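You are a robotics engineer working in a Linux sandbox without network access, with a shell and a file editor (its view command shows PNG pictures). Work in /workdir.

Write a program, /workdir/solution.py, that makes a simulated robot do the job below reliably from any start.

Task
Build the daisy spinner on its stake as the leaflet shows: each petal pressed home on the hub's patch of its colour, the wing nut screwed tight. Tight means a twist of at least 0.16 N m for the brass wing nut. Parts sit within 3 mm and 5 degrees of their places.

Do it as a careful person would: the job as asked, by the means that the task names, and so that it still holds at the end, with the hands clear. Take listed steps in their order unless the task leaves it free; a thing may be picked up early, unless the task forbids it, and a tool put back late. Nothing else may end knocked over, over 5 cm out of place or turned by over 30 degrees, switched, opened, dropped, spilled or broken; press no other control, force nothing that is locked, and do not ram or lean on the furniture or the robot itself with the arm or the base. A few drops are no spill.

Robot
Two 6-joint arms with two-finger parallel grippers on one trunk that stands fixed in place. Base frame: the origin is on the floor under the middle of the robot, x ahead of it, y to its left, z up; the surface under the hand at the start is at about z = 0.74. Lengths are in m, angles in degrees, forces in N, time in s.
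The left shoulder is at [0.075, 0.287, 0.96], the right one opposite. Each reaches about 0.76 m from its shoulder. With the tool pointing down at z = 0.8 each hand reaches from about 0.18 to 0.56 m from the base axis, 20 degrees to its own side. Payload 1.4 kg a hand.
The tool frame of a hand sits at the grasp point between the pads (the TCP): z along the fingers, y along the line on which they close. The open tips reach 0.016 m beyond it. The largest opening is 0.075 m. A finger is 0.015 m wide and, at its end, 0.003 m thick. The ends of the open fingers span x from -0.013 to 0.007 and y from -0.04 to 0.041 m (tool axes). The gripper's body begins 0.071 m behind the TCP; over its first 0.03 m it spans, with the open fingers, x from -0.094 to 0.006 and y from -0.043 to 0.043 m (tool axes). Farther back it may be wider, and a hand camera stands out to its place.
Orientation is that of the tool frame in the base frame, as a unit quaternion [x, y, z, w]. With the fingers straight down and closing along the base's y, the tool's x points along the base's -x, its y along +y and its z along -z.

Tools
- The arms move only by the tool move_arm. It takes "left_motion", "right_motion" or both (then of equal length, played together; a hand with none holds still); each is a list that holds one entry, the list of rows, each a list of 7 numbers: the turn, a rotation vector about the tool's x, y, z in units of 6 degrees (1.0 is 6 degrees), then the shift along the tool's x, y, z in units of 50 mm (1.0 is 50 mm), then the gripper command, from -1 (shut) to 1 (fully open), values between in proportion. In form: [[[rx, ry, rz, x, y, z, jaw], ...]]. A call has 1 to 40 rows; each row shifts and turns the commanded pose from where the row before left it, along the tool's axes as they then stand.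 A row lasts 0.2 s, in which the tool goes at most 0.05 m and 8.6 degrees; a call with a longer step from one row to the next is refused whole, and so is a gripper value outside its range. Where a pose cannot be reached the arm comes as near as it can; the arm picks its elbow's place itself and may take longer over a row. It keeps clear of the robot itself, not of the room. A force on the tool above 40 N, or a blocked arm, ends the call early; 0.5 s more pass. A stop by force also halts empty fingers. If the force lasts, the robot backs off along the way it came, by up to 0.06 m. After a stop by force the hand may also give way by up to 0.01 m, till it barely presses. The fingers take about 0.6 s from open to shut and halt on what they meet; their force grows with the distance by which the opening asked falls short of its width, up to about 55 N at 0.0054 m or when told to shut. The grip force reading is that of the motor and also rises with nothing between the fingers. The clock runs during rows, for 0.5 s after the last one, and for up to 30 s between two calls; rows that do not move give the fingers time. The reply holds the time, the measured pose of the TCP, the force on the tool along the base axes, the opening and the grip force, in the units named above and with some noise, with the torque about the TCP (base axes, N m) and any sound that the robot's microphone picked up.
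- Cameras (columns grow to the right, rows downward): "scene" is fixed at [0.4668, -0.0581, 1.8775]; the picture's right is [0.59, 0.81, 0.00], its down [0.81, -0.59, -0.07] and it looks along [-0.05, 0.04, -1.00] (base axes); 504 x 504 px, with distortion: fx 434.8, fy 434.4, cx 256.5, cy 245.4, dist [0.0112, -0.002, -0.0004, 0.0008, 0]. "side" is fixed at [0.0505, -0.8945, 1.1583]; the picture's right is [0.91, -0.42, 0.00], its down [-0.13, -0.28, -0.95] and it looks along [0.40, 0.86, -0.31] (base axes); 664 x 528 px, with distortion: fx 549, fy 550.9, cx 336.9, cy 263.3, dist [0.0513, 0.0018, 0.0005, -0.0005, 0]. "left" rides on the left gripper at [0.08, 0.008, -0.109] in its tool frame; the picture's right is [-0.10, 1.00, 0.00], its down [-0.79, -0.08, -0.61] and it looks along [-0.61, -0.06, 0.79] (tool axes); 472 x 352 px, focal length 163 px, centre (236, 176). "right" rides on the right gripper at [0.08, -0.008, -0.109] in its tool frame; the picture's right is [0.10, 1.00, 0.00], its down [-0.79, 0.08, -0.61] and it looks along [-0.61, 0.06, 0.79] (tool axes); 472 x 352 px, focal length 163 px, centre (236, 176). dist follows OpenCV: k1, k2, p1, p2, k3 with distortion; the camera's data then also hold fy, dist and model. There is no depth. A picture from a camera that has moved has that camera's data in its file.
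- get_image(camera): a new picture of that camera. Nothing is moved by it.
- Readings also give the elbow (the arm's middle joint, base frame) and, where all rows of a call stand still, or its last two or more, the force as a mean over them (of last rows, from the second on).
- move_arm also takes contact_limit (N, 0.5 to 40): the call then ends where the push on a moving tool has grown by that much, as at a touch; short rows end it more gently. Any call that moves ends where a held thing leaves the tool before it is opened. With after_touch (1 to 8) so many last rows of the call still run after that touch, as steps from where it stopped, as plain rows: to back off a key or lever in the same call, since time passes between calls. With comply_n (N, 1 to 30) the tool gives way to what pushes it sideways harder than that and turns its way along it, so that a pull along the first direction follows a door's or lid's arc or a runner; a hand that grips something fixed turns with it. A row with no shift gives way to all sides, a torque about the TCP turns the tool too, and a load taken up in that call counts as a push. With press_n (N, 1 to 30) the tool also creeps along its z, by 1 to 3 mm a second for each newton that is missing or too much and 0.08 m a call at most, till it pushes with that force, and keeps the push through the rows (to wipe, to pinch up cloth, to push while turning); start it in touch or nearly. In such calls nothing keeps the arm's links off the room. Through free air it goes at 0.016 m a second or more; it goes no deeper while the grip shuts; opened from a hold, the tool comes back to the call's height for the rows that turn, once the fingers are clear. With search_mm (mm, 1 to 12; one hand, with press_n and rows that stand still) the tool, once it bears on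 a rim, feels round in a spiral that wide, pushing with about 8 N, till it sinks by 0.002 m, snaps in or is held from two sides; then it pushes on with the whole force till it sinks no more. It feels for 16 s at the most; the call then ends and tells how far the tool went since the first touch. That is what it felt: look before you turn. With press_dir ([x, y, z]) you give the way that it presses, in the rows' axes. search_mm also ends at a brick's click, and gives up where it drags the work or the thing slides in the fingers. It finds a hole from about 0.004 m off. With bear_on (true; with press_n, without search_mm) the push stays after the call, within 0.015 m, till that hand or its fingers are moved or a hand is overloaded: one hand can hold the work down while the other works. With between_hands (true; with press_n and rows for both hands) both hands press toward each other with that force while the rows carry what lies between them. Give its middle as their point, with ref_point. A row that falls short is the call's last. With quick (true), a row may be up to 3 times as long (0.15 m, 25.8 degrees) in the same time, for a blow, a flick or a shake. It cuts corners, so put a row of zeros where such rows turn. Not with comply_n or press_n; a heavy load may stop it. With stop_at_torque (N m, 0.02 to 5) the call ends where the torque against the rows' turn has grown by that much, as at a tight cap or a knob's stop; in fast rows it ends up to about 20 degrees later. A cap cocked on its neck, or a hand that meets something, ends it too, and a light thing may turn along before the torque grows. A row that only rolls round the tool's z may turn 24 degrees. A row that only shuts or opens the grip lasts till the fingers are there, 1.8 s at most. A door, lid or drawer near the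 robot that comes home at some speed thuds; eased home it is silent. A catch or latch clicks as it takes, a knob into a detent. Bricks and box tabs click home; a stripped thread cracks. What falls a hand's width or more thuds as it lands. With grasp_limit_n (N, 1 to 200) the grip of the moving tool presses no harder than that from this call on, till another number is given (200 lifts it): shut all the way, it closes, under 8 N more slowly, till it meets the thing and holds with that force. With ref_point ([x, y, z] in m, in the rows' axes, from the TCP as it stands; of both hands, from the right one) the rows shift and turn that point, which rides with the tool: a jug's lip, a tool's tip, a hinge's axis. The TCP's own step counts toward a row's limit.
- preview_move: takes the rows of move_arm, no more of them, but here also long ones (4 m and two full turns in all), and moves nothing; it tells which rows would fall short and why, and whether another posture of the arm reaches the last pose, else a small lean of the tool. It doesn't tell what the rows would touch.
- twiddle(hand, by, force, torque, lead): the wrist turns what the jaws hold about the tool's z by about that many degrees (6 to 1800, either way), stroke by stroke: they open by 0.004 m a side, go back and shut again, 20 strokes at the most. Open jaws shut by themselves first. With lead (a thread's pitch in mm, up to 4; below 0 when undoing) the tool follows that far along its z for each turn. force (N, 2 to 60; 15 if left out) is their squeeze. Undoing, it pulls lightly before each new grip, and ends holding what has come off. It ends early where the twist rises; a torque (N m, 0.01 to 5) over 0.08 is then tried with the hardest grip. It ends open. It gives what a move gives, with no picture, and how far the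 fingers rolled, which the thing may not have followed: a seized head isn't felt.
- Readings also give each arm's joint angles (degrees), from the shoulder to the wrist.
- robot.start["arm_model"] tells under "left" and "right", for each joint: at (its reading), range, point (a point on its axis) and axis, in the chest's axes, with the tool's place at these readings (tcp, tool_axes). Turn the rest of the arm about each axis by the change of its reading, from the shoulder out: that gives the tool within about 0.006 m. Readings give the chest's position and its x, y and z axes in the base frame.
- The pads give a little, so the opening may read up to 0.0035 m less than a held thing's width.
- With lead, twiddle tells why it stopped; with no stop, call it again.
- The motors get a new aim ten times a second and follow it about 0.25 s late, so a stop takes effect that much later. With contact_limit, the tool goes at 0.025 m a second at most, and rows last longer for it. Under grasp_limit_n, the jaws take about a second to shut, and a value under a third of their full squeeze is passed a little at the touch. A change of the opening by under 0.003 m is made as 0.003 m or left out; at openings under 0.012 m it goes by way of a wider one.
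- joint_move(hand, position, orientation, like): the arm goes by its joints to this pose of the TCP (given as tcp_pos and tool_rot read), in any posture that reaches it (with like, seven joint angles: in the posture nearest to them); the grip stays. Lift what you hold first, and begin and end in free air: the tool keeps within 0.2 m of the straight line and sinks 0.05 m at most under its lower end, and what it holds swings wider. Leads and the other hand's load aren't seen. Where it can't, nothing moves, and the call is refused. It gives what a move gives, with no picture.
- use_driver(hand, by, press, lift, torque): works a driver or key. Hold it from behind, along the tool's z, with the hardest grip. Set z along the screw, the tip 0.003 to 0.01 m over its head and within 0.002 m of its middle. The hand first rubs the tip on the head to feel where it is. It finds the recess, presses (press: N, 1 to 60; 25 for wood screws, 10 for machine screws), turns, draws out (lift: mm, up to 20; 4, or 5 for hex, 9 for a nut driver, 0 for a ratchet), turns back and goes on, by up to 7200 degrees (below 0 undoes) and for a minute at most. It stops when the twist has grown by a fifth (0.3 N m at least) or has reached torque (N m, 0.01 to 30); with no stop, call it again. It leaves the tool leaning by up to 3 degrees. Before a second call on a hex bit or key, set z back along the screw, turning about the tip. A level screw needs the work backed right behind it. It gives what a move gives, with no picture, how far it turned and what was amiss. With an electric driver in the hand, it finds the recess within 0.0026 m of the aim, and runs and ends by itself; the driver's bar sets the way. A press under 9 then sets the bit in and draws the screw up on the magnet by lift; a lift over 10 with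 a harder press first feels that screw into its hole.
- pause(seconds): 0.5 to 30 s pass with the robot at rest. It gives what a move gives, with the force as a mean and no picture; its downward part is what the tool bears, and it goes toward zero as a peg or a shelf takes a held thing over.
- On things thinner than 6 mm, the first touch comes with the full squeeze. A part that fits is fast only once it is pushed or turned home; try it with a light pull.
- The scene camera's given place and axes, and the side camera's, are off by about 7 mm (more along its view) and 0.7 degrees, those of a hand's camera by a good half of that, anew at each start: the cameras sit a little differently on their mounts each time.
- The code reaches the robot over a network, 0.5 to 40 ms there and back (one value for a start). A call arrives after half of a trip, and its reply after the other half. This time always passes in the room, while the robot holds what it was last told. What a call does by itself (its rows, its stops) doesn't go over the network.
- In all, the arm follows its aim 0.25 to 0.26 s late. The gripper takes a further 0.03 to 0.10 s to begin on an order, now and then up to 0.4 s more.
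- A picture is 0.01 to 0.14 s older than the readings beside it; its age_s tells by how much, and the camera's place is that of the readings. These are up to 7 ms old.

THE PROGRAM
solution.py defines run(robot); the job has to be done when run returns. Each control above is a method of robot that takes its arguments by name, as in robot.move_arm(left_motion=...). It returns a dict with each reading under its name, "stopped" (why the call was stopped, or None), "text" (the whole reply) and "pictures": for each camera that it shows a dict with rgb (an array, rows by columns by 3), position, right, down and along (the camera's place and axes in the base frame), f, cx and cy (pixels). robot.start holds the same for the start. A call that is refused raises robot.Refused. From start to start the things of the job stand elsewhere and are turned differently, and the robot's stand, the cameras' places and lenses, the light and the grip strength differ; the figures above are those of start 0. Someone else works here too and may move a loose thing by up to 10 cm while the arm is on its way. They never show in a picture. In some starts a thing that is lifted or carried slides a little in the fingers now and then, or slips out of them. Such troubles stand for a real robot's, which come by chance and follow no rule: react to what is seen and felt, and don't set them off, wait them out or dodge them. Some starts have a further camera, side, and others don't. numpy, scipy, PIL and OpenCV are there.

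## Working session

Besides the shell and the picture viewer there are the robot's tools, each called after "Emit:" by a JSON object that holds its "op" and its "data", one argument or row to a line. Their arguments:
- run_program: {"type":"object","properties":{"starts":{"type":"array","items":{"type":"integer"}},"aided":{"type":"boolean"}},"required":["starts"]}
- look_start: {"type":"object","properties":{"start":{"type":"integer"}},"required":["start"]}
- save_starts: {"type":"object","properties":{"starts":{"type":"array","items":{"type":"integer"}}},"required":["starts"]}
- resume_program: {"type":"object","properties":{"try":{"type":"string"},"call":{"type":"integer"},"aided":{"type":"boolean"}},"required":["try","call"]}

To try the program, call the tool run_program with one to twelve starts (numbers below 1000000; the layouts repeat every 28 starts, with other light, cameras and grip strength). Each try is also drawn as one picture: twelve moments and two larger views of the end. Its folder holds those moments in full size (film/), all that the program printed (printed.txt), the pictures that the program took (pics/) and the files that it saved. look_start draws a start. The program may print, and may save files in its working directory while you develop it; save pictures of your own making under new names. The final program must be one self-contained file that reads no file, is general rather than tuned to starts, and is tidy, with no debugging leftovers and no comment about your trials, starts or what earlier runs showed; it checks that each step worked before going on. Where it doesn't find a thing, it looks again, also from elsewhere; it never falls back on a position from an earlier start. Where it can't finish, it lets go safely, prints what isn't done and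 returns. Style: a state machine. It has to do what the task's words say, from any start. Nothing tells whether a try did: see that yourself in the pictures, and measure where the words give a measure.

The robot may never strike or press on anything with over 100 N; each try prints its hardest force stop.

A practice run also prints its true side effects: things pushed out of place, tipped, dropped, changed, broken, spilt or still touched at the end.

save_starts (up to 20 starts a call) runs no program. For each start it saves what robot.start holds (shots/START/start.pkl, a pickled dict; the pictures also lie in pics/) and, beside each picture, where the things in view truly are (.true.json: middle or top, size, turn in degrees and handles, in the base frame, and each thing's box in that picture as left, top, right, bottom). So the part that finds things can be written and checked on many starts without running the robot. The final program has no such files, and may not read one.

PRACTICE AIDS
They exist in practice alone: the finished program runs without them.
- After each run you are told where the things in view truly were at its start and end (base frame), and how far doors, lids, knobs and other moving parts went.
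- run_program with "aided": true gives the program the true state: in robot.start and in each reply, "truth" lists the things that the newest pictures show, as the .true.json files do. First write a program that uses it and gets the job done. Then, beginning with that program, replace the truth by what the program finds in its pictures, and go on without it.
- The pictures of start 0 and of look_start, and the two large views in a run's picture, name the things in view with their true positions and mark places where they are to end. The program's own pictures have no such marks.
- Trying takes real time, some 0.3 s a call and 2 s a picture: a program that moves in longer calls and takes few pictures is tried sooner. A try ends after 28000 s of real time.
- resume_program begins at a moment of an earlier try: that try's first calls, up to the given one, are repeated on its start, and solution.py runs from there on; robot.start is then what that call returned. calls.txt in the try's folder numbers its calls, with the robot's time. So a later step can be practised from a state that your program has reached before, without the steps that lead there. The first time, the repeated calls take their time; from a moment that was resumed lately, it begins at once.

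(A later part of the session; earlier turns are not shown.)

```bash
cd /workdir && cat src/a_geom.py src/b_kin.py src/c_shape.py src/d_things.py
```

```text
import functools
import math
from dataclasses import dataclass, replace

import cv2
import numpy as np
from scipy import ndimage
from scipy.spatial.transform import Rotation

# ---------------------------------------------------------------- geometry

MM = 0.001
DEG = math.pi / 180
X, Y, Z = np.eye(3)


def unit(v):
    v = np.asarray(v, float)
    return v / (np.linalg.norm(v, axis=-1, keepdims=True) + 1e-12)


def rot(vector):
    return cv2.Rodrigues(np.asarray(vector, float))[0]


def rotvec(R):
    return Rotation.from_matrix(R).as_rotvec()


def wrap(angle):
    return (angle + math.pi) % (2 * math.pi) - math.pi


def pose(R=None, p=(0, 0, 0)):
    T = np.eye(4)
    if R is not None:
        T[:3, :3] = R
    T[:3, 3] = p
    return T


def shift(x=0.0, y=0.0, z=0.0):
    return pose(None, (x, y, z))


def turn(axis, angle):
    return pose(rot(np.asarray(axis, float) * angle))


def inv(T):
    return pose(T[:3, :3].T, -T[:3, :3].T @ T[:3, 3])


def apply(T, points):
    return np.asarray(points, float) @ T[:3, :3].T + T[:3, 3]


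def twist(T):
    """A small pose as six numbers: rotation vector, then shift."""
    return np.r_[rotvec(T[:3, :3]), T[:3, 3]]


def untwist(v):
    return pose(rot(v[:3]), v[3:])


def between(A, B, s):
    R = A[:3, :3] @ rot(s * rotvec(A[:3, :3].T @ B[:3, :3]))
    return pose(R, (1 - s) * A[:3, 3] + s * B[:3, 3])


def gap(A, B):
    """Distance and angle between two poses."""
    return (float(np.linalg.norm(A[:3, 3] - B[:3, 3])),
            float(np.linalg.norm(rotvec(A[:3, :3].T @ B[:3, :3]))))


def angle_between(a, b):
    return math.acos(float(np.clip(unit(a) @ unit(b), -1, 1)))


def heading(v):
    return math.atan2(v[1], v[0])


def frame(z, x, p=(0, 0, 0)):
    """The pose at p with this z axis and its x axis as near to x as can be."""
    z = unit(z)
    x = unit(np.asarray(x, float) - z * (z @ x))
    return pose(np.column_stack([x, np.cross(z, x), z]), p)


def cross_matrix(v):
    return np.array([[0, -v[2], v[1]], [v[2], 0, -v[0]], [-v[1], v[0], 0]])


# -------------------------------------------------------------- kinematics
# Joints here: turret, shoulder, elbow, wrist pitch, wrist swing, roll; all
# zero with the upper arm upright and the forearm and tool pointing ahead.

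SIDES = {'left': 1, 'right': -1}
TURRET = np.array([0.06, 0.3, 0.96])
SHOULDER_OUT, UPPER_ARM, FOREARM, WRIST = 0.02, 0.264, (0.245, 0.06), 0.074
WRIST_TO_TCP = np.array([0.044, 0.0, 0.1663])
TOOL_AT_ZERO = np.array([[0.0, 0, 1], [0, 1, 0], [-1, 0, 0]])
LOW = np.radians([-145, -85, -66, -85, -80, -115])
HIGH = np.radians([145, 115, 82, 85, 80, 115])
HOME, LONGEST_SPAN = np.radians([0, 10, 0, 80, 0, 0]), 0.512


def links(side, q):
    """Each joint's place and axis, and the tool's pose."""
    R = rot(Z * q[0])
    places = [TURRET * (1, SIDES[side], 1)]
    axes = [Z, R[:, 1], R[:, 1], R[:, 1]]
    places.append(places[-1] + R[:, 0] * SHOULDER_OUT)
    for angle, link in zip(q[1:4], ((0, 0, UPPER_ARM), (FOREARM[0], 0, FOREARM[1]), (WRIST, 0, 0))):
        R = R @ rot(Y * angle)
        places.append(places[-1] + R @ link)
    axes.append(R[:, 2])
    R = R @ rot(Z * q[4])
    axes.append(R[:, 0])
    places.append(places[-1])
    R = R @ rot(X * q[5]) @ TOOL_AT_ZERO
    return np.array(places), np.array(axes), pose(R, places[-1] + R @ WRIST_TO_TCP)


def forward(side, q):
    return links(side, q)[2]


def inverse(side, T):
    """The joints for one or many tool poses; not numbers where a pose is beyond the arm's length."""
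    w = T[..., :3, 3] - T[..., :3, :3] @ WRIST_TO_TCP - TURRET * (1, SIDES[side], 1)
    turret = np.arctan2(w[..., 1], w[..., 0])
    M = T[..., :3, :3] @ TOOL_AT_ZERO.T
    c, s = np.cos(turret)[..., None], np.sin(turret)[..., None]
    ahead, aside = c * M[..., 0, :] + s * M[..., 1, :], c * M[..., 1, :] - s * M[..., 0, :]
    swing = np.arcsin(np.clip(aside[..., 0], -1, 1))
    pitch = np.arctan2(-M[..., 2, 0], ahead[..., 0])
    roll = np.arctan2(-aside[..., 2], aside[..., 1])
    out = np.hypot(w[..., 0], w[..., 1]) - SHOULDER_OUT - WRIST * np.cos(pitch)
    up = w[..., 2] + WRIST * np.sin(pitch)
    fore = math.hypot(*FOREARM)
    c = (out * out + up * up - UPPER_ARM ** 2 - fore ** 2) / (2 * UPPER_ARM * fore)
    bend = np.arccos(np.where(abs(c) <= 1, c, np.nan))
    shoulder = np.arctan2(out, up) - np.arctan2(fore * np.sin(bend), UPPER_ARM + fore * c)
    elbow = bend - math.atan2(*FOREARM)
    return np.stack([turret, shoulder, elbow, wrap(pitch - shoulder - elbow), swing, roll], -1)


def span_of(q):
    """The distance from the shoulder to the wrist."""
    fore = math.hypot(*FOREARM)
    return np.sqrt(UPPER_ARM ** 2 + fore ** 2 + 2 * UPPER_ARM * fore * np.cos(q[..., 2] + math.atan2(*FOREARM)))


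def jacobian(side, q):
    """Turn and shift of the tool, in its own axes, for a turn of each joint."""
    places, axes, T = links(side, q)
    R = T[:3, :3]
    return np.vstack([(axes @ R).T, (np.cross(axes, T[:3, 3] - places) @ R).T])


# ------------------------------------------------------------------ shapes

def ring(radius, z, sides=24, at=(0, 0)):
    a = np.arange(sides) * 2 * math.pi / sides
    return np.column_stack([at[0] + radius * np.cos(a), at[1] + radius * np.sin(a), np.full(sides, z)])


def rectangle(x0, x1, y0, y1, z):
    return np.array([[x0, y0, z], [x1, y0, z], [x1, y1, z], [x0, y1, z]], float)


class Shape:
    """A thing made of convex pieces (given in mm), with points strung along its edges.

    A piece's paint names its colour; '' is any colour, and None means that
    its edges are not looked for.
    """

    def __init__(self):
        self.pieces, self.corners, self.lines, self.patches = [], [], [], []

    def loft(self, *sections, paint=None):
        """Pieces between polygons that follow each other."""
        walls = []
        for A, B in zip(sections, sections[1:]):
            both = np.vstack([A, B])
            A2, B2 = np.roll(A, -1, 0), np.roll(B, -1, 0)
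            caps = [np.cross(Q - Q.mean(0), np.roll(Q, -1, 0) - Q.mean(0)).sum(0) for Q in (A, B)]
            normals = unit(np.vstack([np.cross(B2 - A, B - A2), caps]))
            middles = np.vstack([(A + B + A2 + B2) / 4, A.mean(0), B.mean(0)])
            normals *= np.sign(np.sum(normals * (middles - both.mean(0)), 1))[:, None]
            self.pieces.append(np.column_stack([normals, (normals @ both.T).max(1) * MM]))
            self.corners.append(both * MM)
            self.patches.append((both * MM, paint))
            walls.append(normals)
        if paint is not None:
            count = len(sections[0])
            faces = [[walls[0][-2]] * count] + walls + [[walls[-1][-1]] * count]
            for k, Q in enumerate(sections):
                for i in range(count):
                    edges = [(Q[(i + 1) % count], faces[k + 1][i])]
                    edges += [(sections[k - 1][i], faces[k][(i - 1) % count])] if k else []
                    for end, face in edges:
                        self.lines.append((Q[i], end, faces[k][i], face, faces[k][i] + face, paint, False))
        return self

    def box(self, x0, x1, y0, y1, z0, z1, paint=None):
        return self.loft(rectangle(x0, x1, y0, y1, z0), rectangle(x0, x1, y0, y1, z1), paint=paint)

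    def drum(self, radius, z0, z1, sides=24, at=(0, 0), paint=None):
        return self.loft(ring(radius, z0, sides, at), ring(radius, z1, sides, at), paint=paint)

    def mark(self, polygon, paint='', normal=Z):
        """The outline of a patch or a hole on a face."""
        self.patches.append((polygon * MM, paint))
        for a, b in zip(polygon, np.roll(polygon, -1, 0)):
            self.lines.append((a, b, normal, normal, (a + b) / 2 - polygon.mean(0), paint, True))
        return self

    def add(self, other, T):
        """All of another shape, at a pose."""
        R, p = T[:3, :3], T[:3, 3]
        for planes in other.pieces:
            self.pieces.append(np.column_stack([planes[:, :3] @ R.T, planes[:, 3] + planes[:, :3] @ R.T @ p]))
        self.corners += [apply(T, corners) for corners in other.corners]
        self.patches += [(apply(T, corners), paint) for corners, paint in other.patches]
        self.lines += [(R @ a + p / MM, R @ b + p / MM, R @ n1, R @ n2, R @ out, *rest) for a, b, n1, n2, out, *rest in other.lines]
        return self

    def done(self, spacing=1.5):
        self.planes = np.vstack(self.pieces)
        self.starts = np.cumsum([0] + [len(p) for p in self.pieces[:-1]])
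        self.hull = np.vstack(self.corners)
        self.middle = (self.hull.min(0) + self.hull.max(0)) / 2
        self.colours = sorted({paint for _, paint in self.patches if paint})
        self.radius = np.linalg.norm(self.hull - self.middle, axis=1).max()
        if self.lines:
            a, b, *rest = (np.array(column) for column in zip(*self.lines))
            counts = np.maximum(1, np.round(np.linalg.norm(b - a, axis=1) / spacing)).astype(int)
            line = np.repeat(np.arange(len(a)), counts)
            part = np.concatenate([(np.arange(k) + 0.5) / k for k in counts])[:, None]
            self.points, self.along = (a[line] + (b - a)[line] * part) * MM, unit(b - a)[line]
            self.n1, self.n2, self.outward, self.paints, self.marked = (column[line] for column in rest)
            self.creased = np.sum(self.n1 * self.n2, 1) < 0.6
        return self

    def cloud(self, spacing):
        """Points spread over the shape's pieces, this many mm apart at the most."""
        points = []
        for corners in self.corners:
            A, B = np.split(corners, 2)
            for s in np.linspace(0, 1, 2 + int(np.linalg.norm(A - B, axis=1).max() / MM / spacing)):
                section = A + s * (B - A)
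                for polygon in [section] + [section / 2 + section.mean(0) / 2] * (s in (0, 1)):
                    for a, b in zip(polygon, np.roll(polygon, -1, 0)):
                        points.append(np.linspace(a, b, 1 + int(np.linalg.norm(a - b) / MM / spacing), endpoint=False))
        points = np.vstack(points)
        return points[np.unique(np.round(points / (0.5 * spacing * MM)), axis=0, return_index=True)[1]]

    def distance(self, points):
        """How far points lie outside of the shape at least (below 0: inside)."""
        beyond = points @ self.planes[:, :3].T - self.planes[:, 3]
        return np.maximum.reduceat(beyond, self.starts, axis=1).min(1)

    def hides(self, eye, points, grown=-0.05 * MM, skin=0.4 * MM):
        """Which points the shape hides from the eye."""
        rays = points - eye
        length = np.linalg.norm(rays, axis=1)
        rays /= length[:, None]
        hidden = np.zeros(len(points), bool)
        near = np.linalg.norm(np.cross(rays, self.middle - eye), axis=1) < self.radius + grown
        if near.any():
            slope = (rays[near] @ self.planes[:, :3].T).astype(np.float32) + np.float32(1e-12)
            at = (self.planes[:, 3] + grown - self.planes[:, :3] @ eye).astype(np.float32) / slope
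            enter = np.maximum.reduceat(np.where(slope < 0, at, 0), self.starts, axis=1)
            leave = np.minimum.reduceat(np.where(slope > 0, at, 9), self.starts, axis=1)
            hidden[near] = ((enter < leave) & (enter < length[near, None] - skin)).any(1)
        return hidden

    def edges_seen(self, eye):
        """The edge points that show from the eye, and which of them bound a colour."""
        view = unit(eye - self.points)
        f1, f2 = np.sum(view * self.n1, 1), np.sum(view * self.n2, 1)
        outline = (f1 > 0) != (f2 > 0)
        k = np.flatnonzero(outline | ((f1 > 0.15) & (f2 > 0.15) & (self.creased | self.marked)))
        k = k[~self.hides(eye, self.points[k])]
        return k, (outline | self.marked)[k] & (self.paints[k] != '')


# ---------------------------------------------------------------- the parts

TABLE = 0.74
PATCHES = {'red': 0, 'orange': 60, 'yellow': 120, 'green': 180, 'blue': 240, 'purple': 300}
TIP = 0.016


def finger_sections(side, opening):
    levels = ((16, -4.6, 0, 2.65), (3, -17, 0.1, 4.95), (-10.8, -29.4, 0.9, 7.5),
              (-36, -51.5, 2.3, 18), (-49, -75, 1.8, 23.3), (-65, -92, 2, 24.5))
    half = opening / MM / 2
    return [rectangle(back, 6, side * (half + inner), side * (half + outer), z) for z, back, inner, outer in levels]


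def fingers_shape(opening):
    """The fingers in the tool's frame, with the edges that show against the room."""
    shape = Shape()
    for side in (-1, 1):
        shape.loft(*finger_sections(side, opening), paint='dark')
    shape.lines = [line for line in shape.lines if all(end[2] > (-50 if end[0] > 0 else -37) for end in line[:2])]
    shape.done(2)
    shape.creased[:] = False
    return shape


def palm_shape(opening):
    """The hand without its fingers: rail, wrist and camera."""
    half = max(45, opening / MM / 2 + 26)
    shape = Shape().box(-95, 8, -half, half, -76, -62).box(-95, 8, -46, 46, -101, -76).drum(36, -200, -101, 8, (-44, 0))
    camera = Shape().box(-12.5, 12.5, -22, 22, -12.5, 12.5)
    return shape.box(-15, 80, -14, 14, -133, -121).add(camera, shift(0.093, 0, -0.127) @ turn(Y, -38 * DEG)).done()


def robot_shape():
    """The robot's platform and trunk, in the base frame."""
    return Shape().box(-200, 155, -480, 480, 870, 900).box(-200, 75, -75, 75, 900, 1600).done()


def leaflet_shape():
    """The origin is on the table under the middle of its lower edge, and it leans back along x."""
    def level(x0, x1, z):
        return rectangle(x0, x1, -210, 210, z)

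    shape = Shape().loft(level(0, 3, 2), level(150, 153, 265), paint='paper')
    return shape.loft(level(6, 193, 0), level(156, 193, 260)).done(8)


def cradle_shape():
    """The origin is on the table under the axle's place, and the stake's shaft lies along -x."""
    shape = Shape().box(-39.6, 39.6, -44.5, 44.5, 0, 5.3, 'pine').box(17, 28.1, -16.1, 16.1, 5.3, 18.8, '')
    shape.box(-170, -130.9, -29.6, 29.6, 0, 5.3, 'pine')
    for side in (-1, 1):
        shape.box(-29.1, 28.1, side * 16.1, side * 27.5, 5.3, 18.8, '')
        shape.box(-170, -130.9, side * 7.9, side * 17.6, 5.3, 17.1, '')
    return shape.done(2.5)


def stake_shape(shape):
    """Adds the stake to a shape. The origin is on the table under the axle, and the shaft lies along -x."""
    def upright(x, half, z0, z1):
        return np.array([[x, -half, z0], [x, half, z0], [x, half, z1], [x, -half, z1]], float)

    shape.box(-25, 14.6, -14.7, 14.7, 6, 25, 'green')
    shape.loft(upright(-25, 6.8, 6.6, 19.4), upright(-228, 6.8, 6.6, 19.4), upright(-252, 0.5, 12.7, 13.7), paint='green')
    return shape.drum(9, 32.5, 37.8, paint='').drum(3.9, 25, 76, 12, paint='').drum(2.2, 76, 88.8, 12, paint='').done(2)


def rack_shape():
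    """The origin is under its middle, and petals on it point along x."""
    shape = Shape().box(-60, 60, -90, 90, 0, 7.3, 'wood')
    for y in (-62, 0, 62):
        shape.box(-51.8, 29.8, y - 3.7, y + 3.7, 7.3, 22.3, '')
        for x in (-46.5, -35.5):
            shape.drum(2, 22.3, 29, 6, (x, y))
    return shape.done(4)


def hub_shape():
    """The origin is under its middle, and x points to the red patch."""
    shape = Shape().drum(44.2, 0, 11.8, 48, paint='').drum(12.1, 11.8, 23.8, paint='').mark(ring(4.2, 23.8, 12))
    shape.patches.append((shape.corners[0], 'white'))
    for colour, angle in PATCHES.items():
        R = rot(Z * angle * DEG)
        shape.mark(rectangle(16.6, 42.8, -8, 8, 12) @ R.T, colour)
        for radius in (23.55, 34.6):
            shape.drum(2.5, 11.8, 19.6, 8, radius * R[:2, 0], paint='')
    return shape.done(2)


def petal_shape(colour):
    """The origin is under the root, between its two holes, and x points along the blade."""
    shape = Shape().box(-11.9, 33, -6.9, 6.9, 0, 11.5, colour)
    for x in (-5.5, 5.5):
        shape.mark(ring(2.87, 11.5, 10, (x, 0)))
    half = [(33.1, 7.4), (48.4, 17), (70.3, 23.55), (90.3, 22), (104.2, 13.1), (109.8, 0.8)]
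    blade = np.array(half + [(x, -y) for x, y in half[::-1]])
    faces = [np.column_stack([blade, np.full(len(blade), z)]) @ rot(X * 27.7 * DEG).T + 7.2 * Z for z in (-0.9, 0.9)]
    return shape.loft(*faces, paint=colour).done()


def centre_shape():
    """The origin is under its middle."""
    shape = Shape().loft(ring(28, 0, 40), ring(28, 9.5, 40), ring(16, 14.1, 40), ring(4, 15.8, 40), paint='brown')
    shape.mark(ring(4.15, 15.8, 12)).done()
    shape.creased |= abs(shape.points[:, 2] - 9.5 * MM) < 0.1 * MM
    return shape


def nut_shape():
    """The origin is in the middle of its foot, z is its axis and the wings stand out along x."""
    shape = Shape().drum(8.45, 0, 14, 20, paint='brass')
    wing = np.array([(7.5, 3.1), (15.05, 2.2), (19.9, 8.2), (22.7, 20.2), (18.8, 24.6), (12.7, 21.2), (7.5, 12.2)])
    for side in (-1, 1):
        shape.loft(*[np.column_stack([side * wing[:, 0], np.full(len(wing), y), wing[:, 1]]) for y in (-1.6, 1.6)],
                   paint='brass')
    return shape.done(1.2)


SHAPES = {'robot': robot_shape(), 'leaflet': leaflet_shape(), 'cradle': cradle_shape(), 'stake': stake_shape(Shape()),
          'stake in its cradle': stake_shape(cradle_shape()), 'first rack': rack_shape(), 'second rack': rack_shape(),
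          'hub': hub_shape(), 'centre': centre_shape(), 'nut': nut_shape(), 'rotor': Shape().drum(142, 40, 67, 24).done(),
          'something': Shape().drum(50, 0, 30, 12).done(), **{colour: petal_shape(colour) for colour in PATCHES}}
```

```bash
cd /workdir && cat src/e_vision.py src/f_arm.py
```

```text
# ------------------------------------------------------------------ vision

TABLE_COLOUR = np.array([150.0, 160.0, 168.0])
# hue, its tolerance, least saturation, least and most strength (saturation plus half the brightness)
PAINTS = {'red': (1, 11, 0.42, 0, 9), 'orange': (25, 10, 0.55, 1.07, 9), 'yellow': (48, 11, 0.48, 0.95, 9),
          'green': (112, 24, 0.28, 0, 9), 'blue': (223, 14, 0.36, 0, 9), 'purple': (284, 24, 0.25, 0, 9),
          'brown': (18, 13, 0.3, 0, 1.0), 'wood': (23, 9, 0.42, 0, 1.12), 'pine': (34, 11, 0.24, 0, 1.05),
          'brass': (43, 18, 0.33, 0, 9), 'paper': (30, 35, 0.02, 0.4, 0.72)}
WORK_AREA = np.array([(x, y, TABLE) for x in np.arange(0.19, 0.66, 0.012) for y in np.arange(-0.55, 0.56, 0.012)])


def ramp(value, middle, width):
    return np.clip((value - middle) / np.float32(width) + 0.5, 0, 1)


def camera_pose(data):
    u, _, v = np.linalg.svd(np.column_stack([data['right'], data['down'], data['along']]))
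    return pose(u @ v, data['position'])


class Picture:
    """A picture without distortion or colour cast, its camera's pose, and what stands in front of the camera."""

    def __init__(self, data, place, blockers=(), table_colour=None):
        rgb = np.ascontiguousarray(data['rgb'])
        self.f, self.centre = data['f'], np.array([data['cx'], data['cy']]) - 0.5
        if 'dist' in data:
            lens = np.array([[self.f, 0, self.centre[0]], [0, data['fy'], self.centre[1]], [0, 0, 1]])
            plain = np.array([[self.f, 0, self.centre[0]], [0, self.f, self.centre[1]], [0, 0, 1]])
            rgb = cv2.undistort(rgb, lens, np.asarray(data['dist'], float), None, plain)
        self.size = np.array(rgb.shape[1::-1])
        self.pose, self.blockers = place, list(blockers)
        self.table_colour = self.find_table_colour(rgb, table_colour)
        self.rgb = (rgb * (TABLE_COLOUR / self.table_colour)).astype(np.float32)
        self.shares = {}

    def find_table_colour(self, rgb, expected):
        """The colour of the bare table, which serves as a grey card. It is the bluest of the large pale surfaces."""
        def tint(colours):
            return np.log(colours[..., ::2] / colours[..., 1:2])

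        u, v = self.project(WORK_AREA[self.shows(WORK_AREA)]).round().astype(int).T
        colours = rgb[v, u].astype(float) + 1
        colour = TABLE_COLOUR if expected is None else expected
        colours = colours[(colours[:, 1] > 0.55 * colour[1]) & (abs(tint(colours) - tint(colour)).max(1) < 0.3)]
        if expected is None and len(colours):
            colour = colours[np.argsort(colours[:, 2] / colours[:, 0])[int(0.75 * len(colours))]]
        for _ in range(2 if expected is None else 1):
            bare = abs(tint(colours) - tint(colour)).max(1) < 0.08
            if bare.sum() > 20:
                colour = np.median(colours[bare], 0)
        return colour

    def project(self, points):
        seen = apply(inv(self.pose), points)
        return self.f * seen[:, :2] / np.maximum(seen[:, 2:], 1e-3) + self.centre

    def ray(self, pixel):
        return self.pose[:3, :3] @ unit(np.r_[(pixel - self.centre) / self.f, 1])

    def detail(self, points):
        """About how many pixels a metre of the table takes at these points."""
        sights = self.pose[:3, 3] - points
        return self.f * np.sqrt(abs(sights[..., 2])) / np.linalg.norm(sights, axis=-1) ** 1.5

    def fronts(self, blockers):
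        return [(shape, self.pose @ T) for shape, T in self.blockers] + list(blockers)

    def outlines(self, blockers):
        return [apply(T, corners) for shape, T in self.fronts(blockers) for corners in shape.corners]

    def shows(self, points, blockers=(), border=2):
        """Which points are inside the picture, with nothing known in front of them."""
        pixels = self.project(points)
        shown = ((pixels > border) & (pixels < self.size - 1 - border)).all(1)
        for shape, place in self.fronts(blockers):
            back = inv(place)
            shown[shown] = ~shape.hides(apply(back, self.pose[:3, 3]), apply(back, points[shown]), 0.8 * MM, 2 * MM)
        return shown

    def share(self, paint):
        """How much each pixel looks like a paint, from 0 to 1."""
        if 'hsv' not in self.shares:
            self.shares['hsv'] = cv2.split(cv2.cvtColor(cv2.GaussianBlur(self.rgb, (0, 0), 0.6) / 255, cv2.COLOR_RGB2HSV))
        if paint not in self.shares:
            h, s, v = self.shares['hsv']
            if paint == 'dark':
                share = 1 - ramp(v, 0.45, 0.2)
            elif paint == 'vivid':
                share = ramp(s, 0.4, 0.1) * ramp(v, 0.3, 0.1)
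            elif paint == 'table':
                share = ramp(-abs(h - 208), -45, 20) * ramp(s, 0.045, 0.03) * ramp(-s, -0.25, 0.06) * ramp(v, 0.3, 0.1)
            elif paint == 'white':
                share = ramp(v, 0.73, 0.1) * ramp(-s, -0.28, 0.1) * ramp(self.rgb[..., 0] - self.rgb[..., 2], -12, 10)
            else:
                hue, tolerance, least, weakest, strongest = PAINTS[paint]
                share = (ramp(-abs((h - hue + 180) % 360 - 180), -tolerance, 0.7 * tolerance) * ramp(s, least, 0.14)
                         * ramp(s + v / 2, weakest, 0.12) * ramp(-s - v / 2, -strongest, 0.12) * ramp(v, 0.12, 0.1))
                if paint == 'brass':
                    share = np.maximum(share, ramp(v, 0.9, 0.1) * ramp(self.rgb[..., 0] - self.rgb[..., 2], -30, 10))
            self.shares[paint] = share.astype(np.float32)
        return self.shares[paint]


def sample(image, pixels, how=cv2.INTER_LINEAR):
    pixels = pixels.astype(np.float32)
    return cv2.remap(image, pixels[..., 0], pixels[..., 1], how, borderMode=cv2.BORDER_REPLICATE)


class Edges:
    """The edge points of a shape that should show in a picture, and the search for them across the edge."""

    def __init__(self, shape, T, picture, blockers=(), coloured=False):
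        k, bounds = shape.edges_seen(apply(inv(T), picture.pose[:3, 3]))
        self.possible = int(bounds.sum())
        if coloured:
            k = k[bounds]
        k = k[picture.shows(apply(T, shape.points[k]), blockers)]
        self.picture, self.points, self.paints = picture, shape.points[k], shape.paints[k]
        self.pixels = picture.project(apply(T, self.points))
        self.along = unit(picture.project(apply(T, self.points + 1e-4 * shape.along[k])) - self.pixels)
        outward = picture.project(apply(T, self.points + 1e-4 * unit(shape.outward[k]))) - self.pixels
        self.across = self.along[:, ::-1] * (1, -1)
        self.across *= np.where(np.sum(self.across * outward, 1) < 0, -1, 1)[:, None]

    def lines(self, steps, aside=0.0):
        return self.pixels[:, None] + steps[:, None] * self.across[:, None] + aside * self.along[:, None]

    def colour_along(self, steps):
        shares = np.zeros((len(self.points), len(steps)), np.float32)
        lines = self.lines(steps)
        for paint in set(self.paints):
            shares[self.paints == paint] = sample(self.picture.share(paint), lines[self.paints == paint])
        return shares

    def find_colour_ends(self, reach):
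        """Offsets to where each point's paint ends, and their weights."""
        steps = np.arange(-reach - 2, reach + 2.1, 0.5)
        shares = self.colour_along(steps)
        fall = (shares[:, :-8] + shares[:, 2:-6] - shares[:, 6:-2] - shares[:, 8:]) / 2
        fall = fall + (shares[:, 3:-5] - shares[:, 5:-3]) / 4
        best = (fall * np.exp(-0.5 * (steps[4:-4] / reach) ** 2)).argmax(1)
        return steps[4:-4][best], ramp(fall[np.arange(len(best)), best], 0.45, 0.4)

    def find_contrasts(self, reach):
        """Offsets to the nearest clear contrast, finer than a pixel, and their weights."""
        steps = np.arange(-reach - 1, reach + 1.01, 0.25)
        colours = sum(sample(self.picture.rgb, self.lines(steps, aside), cv2.INTER_CUBIC) for aside in (-0.5, 0.5))
        slope = 2 * np.linalg.norm(ndimage.gaussian_filter1d(colours, 2.0, axis=1, order=1), axis=2)
        before, at, after = slope[:, :-2], slope[:, 1:-1], slope[:, 2:]
        peaks = (at >= before) & (at > after) & (at > 5) & (abs(steps[1:-1]) <= reach)
        merit = peaks * np.sqrt(at) * np.exp(-2 * (steps[1:-1] / reach) ** 2)
        best = (np.arange(len(merit)), merit.argmax(1))
        fine = 0.125 * (before[best] - after[best]) / np.minimum(before[best] - 2 * at[best] + after[best], -1e-6)
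        return steps[1:-1][best[1]] + np.clip(fine, -0.2, 0.2), peaks[best] * np.minimum(1, at[best] / 25)


COARSE, FINE = (10, 7, 5, 4), (2.5, 1.75, 1.5)
TRUSTED_POINTS = 300


def leeway(tilt, yaw, level, height, about=np.eye(4)):
    """How firmly a pose is known beforehand, if it may be off by so many degrees and mm in a frame fixed to the thing."""
    return firmness_in(about, np.r_[np.radians([tilt, tilt, yaw]), level * MM, level * MM, height * MM])


def firmness_in(about, spread):
    R = about[:3, :3].T
    A = np.block([[R, np.zeros((3, 3))], [-R @ cross_matrix(about[:3, 3]), R]]) / np.asarray(spread)[:, None]
    return A.T @ A


def fit(shape, T, pictures, known, reaches=FINE, blockers=(), prior=None):
    """Moves a shape till its edges lie on those in the pictures. Returns its pose and how firmly that is known."""
    prior = T if prior is None else prior
    for reach in reaches:
        found = []
        for picture in pictures:
            edges = Edges(shape, T, picture, blockers, coloured=reach >= 3)
            if len(edges.points):
                offsets, weights = edges.find_colour_ends(reach) if reach >= 3 else edges.find_contrasts(reach)
                found.append((edges, edges.pixels + offsets[:, None] * edges.across, weights))
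        for _ in range(3):
            firmness = known.copy()
            pull = firmness @ twist(inv(prior) @ T)
            for edges, targets, weights in found:
                picture = edges.picture
                local = inv(picture.pose) @ T
                seen = apply(local, edges.points)
                flat = seen[:, :2] / seen[:, 2:]
                miss = np.sum((picture.f * flat + picture.centre - targets) * edges.across, 1)
                push = np.column_stack([edges.across, -np.sum(edges.across * flat, 1)]) * picture.f / seen[:, 2:]
                push = push @ local[:3, :3]
                J = np.hstack([np.cross(edges.points, push), push])
                w = weights / (1 + (miss / (0.3 * reach)) ** 2) / max(1.1, 0.5 * reach) ** 2
                w /= 1 + w.sum() / TRUSTED_POINTS
                firmness += J.T @ (J * w[:, None])
                pull += J.T @ (w * miss)
            T = T @ untwist(-np.linalg.solve(firmness, pull))
    return T, firmness


def silhouette(picture, outlines, corner, size):
    """A mask of convex bodies, each given by its corners, in a window of a picture."""
    mask = np.zeros(size[::-1], np.uint8)
    back = inv(picture.pose)
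    for corners in outlines:
        corners = corners[apply(back, corners)[:, 2] > 0.01]
        if len(corners) > 2:
            cv2.fillConvexPoly(mask, cv2.convexHull(((picture.project(corners) - corner) * 8).astype(np.int32)), 1, shift=3)
    return mask


def search(shape, poses, picture, radius, blockers=()):
    """Slides each pose level by up to a radius to where the colours match best. Returns scores and poses, best first."""
    middles = np.array([apply(T, shape.middle) for T in poses])
    pixels = picture.project(np.vstack([apply(T, shape.hull) for T in poses]))
    reach = math.ceil(min(90, radius * picture.f / max(0.05, apply(inv(picture.pose), middles[0])[2])))
    corner = np.floor(np.maximum(pixels.min(0) - 4, -reach)).astype(int)
    size = np.ceil(np.minimum(pixels.max(0) + 4, picture.size + reach)).astype(int) - corner
    if size.min() < 4:
        return []
    window = np.moveaxis(np.mgrid[:size[1] + 2 * reach, :size[0] + 2 * reach][::-1], 0, 2) + corner - reach
    shown = 1 - silhouette(picture, picture.outlines(blockers), corner - reach, size + 2 * reach)
    shown = (shown * ((window >= 0) & (window < picture.size)).all(2)).astype(np.float32)
    shares = {paint: shown * sample(picture.share(paint), window) for paint in shape.colours}
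    offsets = np.hypot(*np.mgrid[-reach:reach + 1, -reach:reach + 1]) / reach
    found = []
    for T, middle in zip(poses, middles):
        scores, area = 0, 1
        for paint in shape.colours:
            mask = silhouette(picture, [apply(T, c) for c, own in shape.patches if own == paint], corner, size)
            rim = cv2.dilate(mask, np.ones((7, 7), np.uint8)) - cv2.dilate(mask, np.ones((3, 3), np.uint8))
            scores = scores + cv2.matchTemplate(shares[paint], 2 * mask.astype(np.float32) - rim, cv2.TM_CCORR)
            scores = scores - 0.6 * cv2.matchTemplate(shown, mask.astype(np.float32), cv2.TM_CCORR)
            area += 1.4 * int(mask.sum())
        scores = scores / area - 0.03 * offsets - (offsets > 1)
        row, column = np.unravel_index(scores.argmax(), scores.shape)
        ray = picture.ray(picture.project(middle[None])[0] + (column - reach, row - reach))
        eye = picture.pose[:3, 3]
        found.append((float(scores.max()), shift(*(eye + ray * (middle[2] - eye[2]) / min(ray[2], -0.05) - middle)) @ T))
    return sorted(found, key=lambda option: -option[0])


def likeness(shape, T, picture, blockers=()):
    """How well a picture bears out a pose (0 to 1), and what part of the outline it could show."""
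    edges = Edges(shape, T, picture, blockers, coloured=True)
    if len(edges.points) < 5:
        return 0.0, 0.0
    shares = edges.colour_along(np.array([-2.0, -1.2, 1.5, 2.2]))
    colour = np.clip(shares[:, :2].max(1) - shares[:, 2:].min(1), 0, 1)
    offsets, weights = edges.find_contrasts(1.5)
    sharp = np.sqrt(weights) * np.exp(-0.5 * (offsets / 0.6) ** 2)
    return float(np.mean((colour + sharp) / 2)), len(edges.points) / edges.possible


# ---------------------------------------------------------------- the arms

STIFFNESS = np.array([80.0, 80, 80, 10, 10, 10])
STICKING = np.radians([0.22, 0.75, 0.45, 0.35, 0.35, 0.35])
WIDEST = 0.075
MOUNTS = {'left': untwist(np.array([-0.4965, -0.5473, 1.6016, 0.08, 0.0079, -0.1092])),
          'right': untwist(np.array([-0.5335, -0.4837, 1.4155, 0.08, -0.0079, -0.1088]))}
# joint offsets, shift of the arm's foot, play in the turret
USUAL_ERROR = np.r_[np.zeros(9), 0.12 * DEG]
ERROR_SPREAD = np.r_[np.radians([1.0, 0.7, 0.7, 3, 3, 3]), 0.015, 0.015, 0.012, 0.08 * DEG]


class Setback(Exception):
    """A step did not go as planned."""


class Arm:
    """One arm. Poses are true ones: the readings' errors are learnt from the hand's camera."""

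    def __init__(self, robot, side):
        self.robot, self.side = robot, side
        self.error, self.mount, self.sightings = USUAL_ERROR.copy(), MOUNTS[side], []
        self.table_colour, self.stretch = None, 0.0
        self.slack, self.bias, self.lead = 0.0, np.zeros(6), np.zeros(6)
        self.joints, self.snaps = None, 0
        self.take(robot.start)
        self.command, self.opening = self.read_pose, WIDEST

    def take(self, reply):
        side = self.side
        self.reply = reply
        self.snaps += 'snap' in str(reply.get('heard', ''))
        self.read_pose = pose(Rotation.from_quat(reply[side + '_tool_rot']).as_matrix(), reply[side + '_tcp_pos'])
        self.width = reply[side + '_gripper_width']
        self.force = np.array(reply.get(side + '_mean force', reply[side + '_wrist_force']))
        self.moment = np.array(reply[side + '_moment'])
        angles, k = np.radians(reply[side + '_joint angles']), SIDES[side]
        q = np.array([-k * angles[0], angles[1], angles[3] - 90 * DEG, angles[4],
                      k * (angles[5] - 90 * DEG), -k * angles[6]])
        weights = np.r_[[1.0] * 3, [4.0] * 3]
        miss = twist(inv(forward(side, q)) @ self.read_pose) * weights
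        J = jacobian(side, q) * weights[:, None]
        q += np.linalg.solve(J.T @ J + np.eye(6), J.T @ miss)
        if self.joints is not None:
            self.slack = float(np.clip(self.slack + (q[0] - self.joints[0]) / max(self.error[9], 0.03 * DEG), -1, 1))
        self.joints = q

    def true_pose(self, q, slack, error=None):
        error = self.error if error is None else error
        q = q + error[:6]
        q[0] -= slack * error[9]
        return shift(*error[6:9]) @ forward(self.side, q)

    @property
    def pose(self):
        return self.true_pose(self.joints, self.slack)

    def solve(self, T):
        """The joint readings at which the tool truly is at T."""
        return inverse(self.side, shift(*-self.error[6:9]) @ T) - self.error[:6]

    def room(self, q):
        """How far the joints are from their nearest limit. The elbow must stay bent, as it reads and as it truly is."""
        spare = (LONGEST_SPAN - span_of(q) - self.stretch * np.cos(q[..., 0])) * DEG / (1.5 * MM)
        return np.nan_to_num(np.minimum(np.minimum(q - LOW, HIGH - q).min(-1), spare), nan=-1.0)

    def distance(self, points):
        """How far points are from the turret's axis."""
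        return np.linalg.norm(points[..., :2] - TURRET[:2] * (1, SIDES[self.side]), axis=-1)

    def reaches(self, T, spare=0.0):
        return self.room(self.solve(T)) > spare * DEG

    # seeing

    def look(self):
        data = self.robot.get_image(camera=self.side)['pictures'][self.side]
        blockers = [(hand_shape_seen(self.width), inv(self.mount))]
        picture = Picture(data, self.pose @ self.mount, blockers, self.table_colour)
        picture.joints, picture.slack = self.joints, self.slack
        return picture

    def find_mount(self):
        """Finds where the camera sits on the hand, from the outline of the fingers."""
        picture = self.look()
        picture.blockers = []
        shape, expected = fingers_shape(self.width), self.pose @ self.mount @ inv(MOUNTS[self.side])
        T, _ = fit(shape, expected, [picture], leeway(0.3, 0.3, 4, 4), COARSE + FINE)
        self.mount = inv(T) @ picture.pose
        return likeness(shape, T, picture)[0]

    def learn(self, picture, seen, firmness, truly):
        """Corrects the readings' errors by a thing that was seen at one pose and is known to be at another."""
        doubt = np.linalg.inv(firmness) + np.linalg.inv(leeway(0.15, 0.12, 0.4, 0.4))
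        weights = np.linalg.inv(np.linalg.cholesky(doubt))
        self.sightings.append((picture.joints, picture.slack, self.mount @ inv(picture.pose) @ seen, inv(truly), weights))

        def misses(error):
            return np.array([w @ twist(back @ self.true_pose(q, slack, error) @ held)
                             for q, slack, held, back, w in self.sightings])

        for _ in range(3):
            now = misses(self.error)
            J = np.stack([(misses(self.error + 1e-3 * step) - now) / 1e-3 for step in np.diag(ERROR_SPREAD)], 2)
            trust = 1 / np.sqrt(1 + np.sum(now ** 2, 1) / 24) if len(now) > 3 else np.ones(len(now))
            J, now = (J * trust[:, None, None]).reshape(-1, 10), (now * trust[:, None]).ravel()
            off = (self.error - USUAL_ERROR) / ERROR_SPREAD
            self.error = self.error - ERROR_SPREAD * np.linalg.solve(J.T @ J + np.eye(10), J.T @ now + off)
        self.stretch = max(0.0, (forward(self.side, HOME) - forward(self.side, HOME + self.error[:6]))[0, 3])

    # moving

    def rows(self, commands):
        rows, at = [], self.command
        for T in commands:
            distance, angle = gap(at, T)
            count = max(1, math.ceil(max(distance / 0.048, angle / (8.3 * DEG))))
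            for step in [between(at, T, (i + 1) / count) for i in range(count)]:
                move = twist(inv(at) @ step)
                rows.append([float(v) for v in np.r_[move[:3] / (6 * DEG), move[3:] / 0.05, 2 * self.opening / WIDEST - 1]])
                at = step
        return rows

    def play(self, commands, **options):
        """Sends commanded poses, one to a row."""
        rows = self.rows(commands)
        self.command = commands[-1]
        for first in range(0, len(rows), 40):
            reply = self.robot.move_arm(**{self.side + '_motion': [rows[first:first + 40]]}, **options)
            self.take(reply)
            if reply['stopped'] or 'out of reach' in reply['text']:
                self.command, self.lead = self.read_pose, np.zeros(6)
                raise Setback(f"the {self.side} arm was stopped: {reply['stopped'] or 'out of reach'}")

    def commands(self, way, force=None, torque=None):
        """The commands that take the soft, sticking joints along a way while the tool pushes."""
        commands, at = [], self.joints.copy()
        at[0] -= self.slack * self.error[9]
        for q in way:
            going = abs(q - at) > 0.03 * DEG
            self.lead = np.where(going, np.sign(q - at) * (STICKING + np.eye(6)[0] * self.error[9]), self.lead)
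            at = np.where(going, q, at)
            aim = q + self.lead + self.bias
            if force is not None:
                R = self.true_pose(q, 0)[:3, :3]
                wrench = np.r_[R.T @ (np.zeros(3) if torque is None else torque), R.T @ force]
                aim = aim + jacobian(self.side, q + self.error[:6]).T @ wrench / STIFFNESS
            commands.append(forward(self.side, np.clip(aim, LOW - 2.5 * DEG, HIGH + 2.5 * DEG)))
        return commands

    def follow(self, way, free=True, **options):
        """Goes along a list of joint readings; in free air it learns how the joints hang."""
        self.play(self.commands(list(way) + [way[-1]]), **options)
        if free:
            wanted = way[-1] + np.eye(6)[0] * self.slack * self.error[9]
            self.bias = np.clip(self.bias + 0.4 * np.clip(wanted - self.joints, -0.6 * DEG, 0.6 * DEG), -2 * DEG, 2 * DEG)

    def line(self, T, pace, start=None):
        """The joint readings along a straight line, at this pace in m/s."""
        start = self.pose if start is None else start
        distance, angle = gap(start, T)
        count = max(1, math.ceil(max(distance, 0.2 * angle) / (0.2 * pace)))
        way = [self.solve(between(start, T, (i + 1) / count)) for i in range(count)]
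        if self.room(np.array(way)).min() < min(-1.5 * DEG, self.room(self.joints) - 0.5 * DEG):
            raise Setback(f'the {self.side} arm cannot reach along that line')
        return way

    def move(self, T, pace=0.1, free=True):
        self.follow(self.line(T, pace), free)

    def settle(self, T, within=0.6 * MM):
        """Goes to a pose in free air, and tries again while the joints stick short of it."""
        for _ in range(4):
            self.move(T, 0.04)
            if np.linalg.norm((apply(self.pose, TIP * Z) - apply(T, TIP * Z)) * (1, 1, 0.4)) < within:
                break

    def push(self, poses, force):
        """Pushes with a force while it goes through some poses, one to a row."""
        self.play(self.commands([self.solve(T) for T in poses], force))

    def arc(self, goal, start=None):
        """The joint readings of an even swing of all joints."""
        start = self.joints if start is None else start
        count = max(1, math.ceil(abs(goal - start) @ (0.45, 0.4, 0.3, 0.2, 0.2, 0.15) / 0.055),
                    math.ceil(abs(goal - start).max() / (7 * DEG)))
        return [start + (goal - start) * (i + 1) / count for i in range(count)]

    def allowed(self, way):
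        """Whether the robot will go this way, as far as its own body is concerned."""
        rows = self.rows([forward(self.side, q) for q in way])[:40]
        return 'fall short' not in self.robot.preview_move(**{self.side + '_motion': [rows]})['text']

    def grip(self, opening, force=None):
        self.opening = float(np.clip(opening, 0, WIDEST))
        self.play([self.command], **({} if force is None else {'grasp_limit_n': force}))


def hand_shape_seen(opening):
    """What the hand's camera sees of the hand."""
    shape = Shape()
    for side in (-1, 1):
        shape.loft(*finger_sections(side, opening))
    return shape.box(-95, 8, -46, 46, -101, -61).drum(36, -200, -101, 8, (-44, 0)).done()
```

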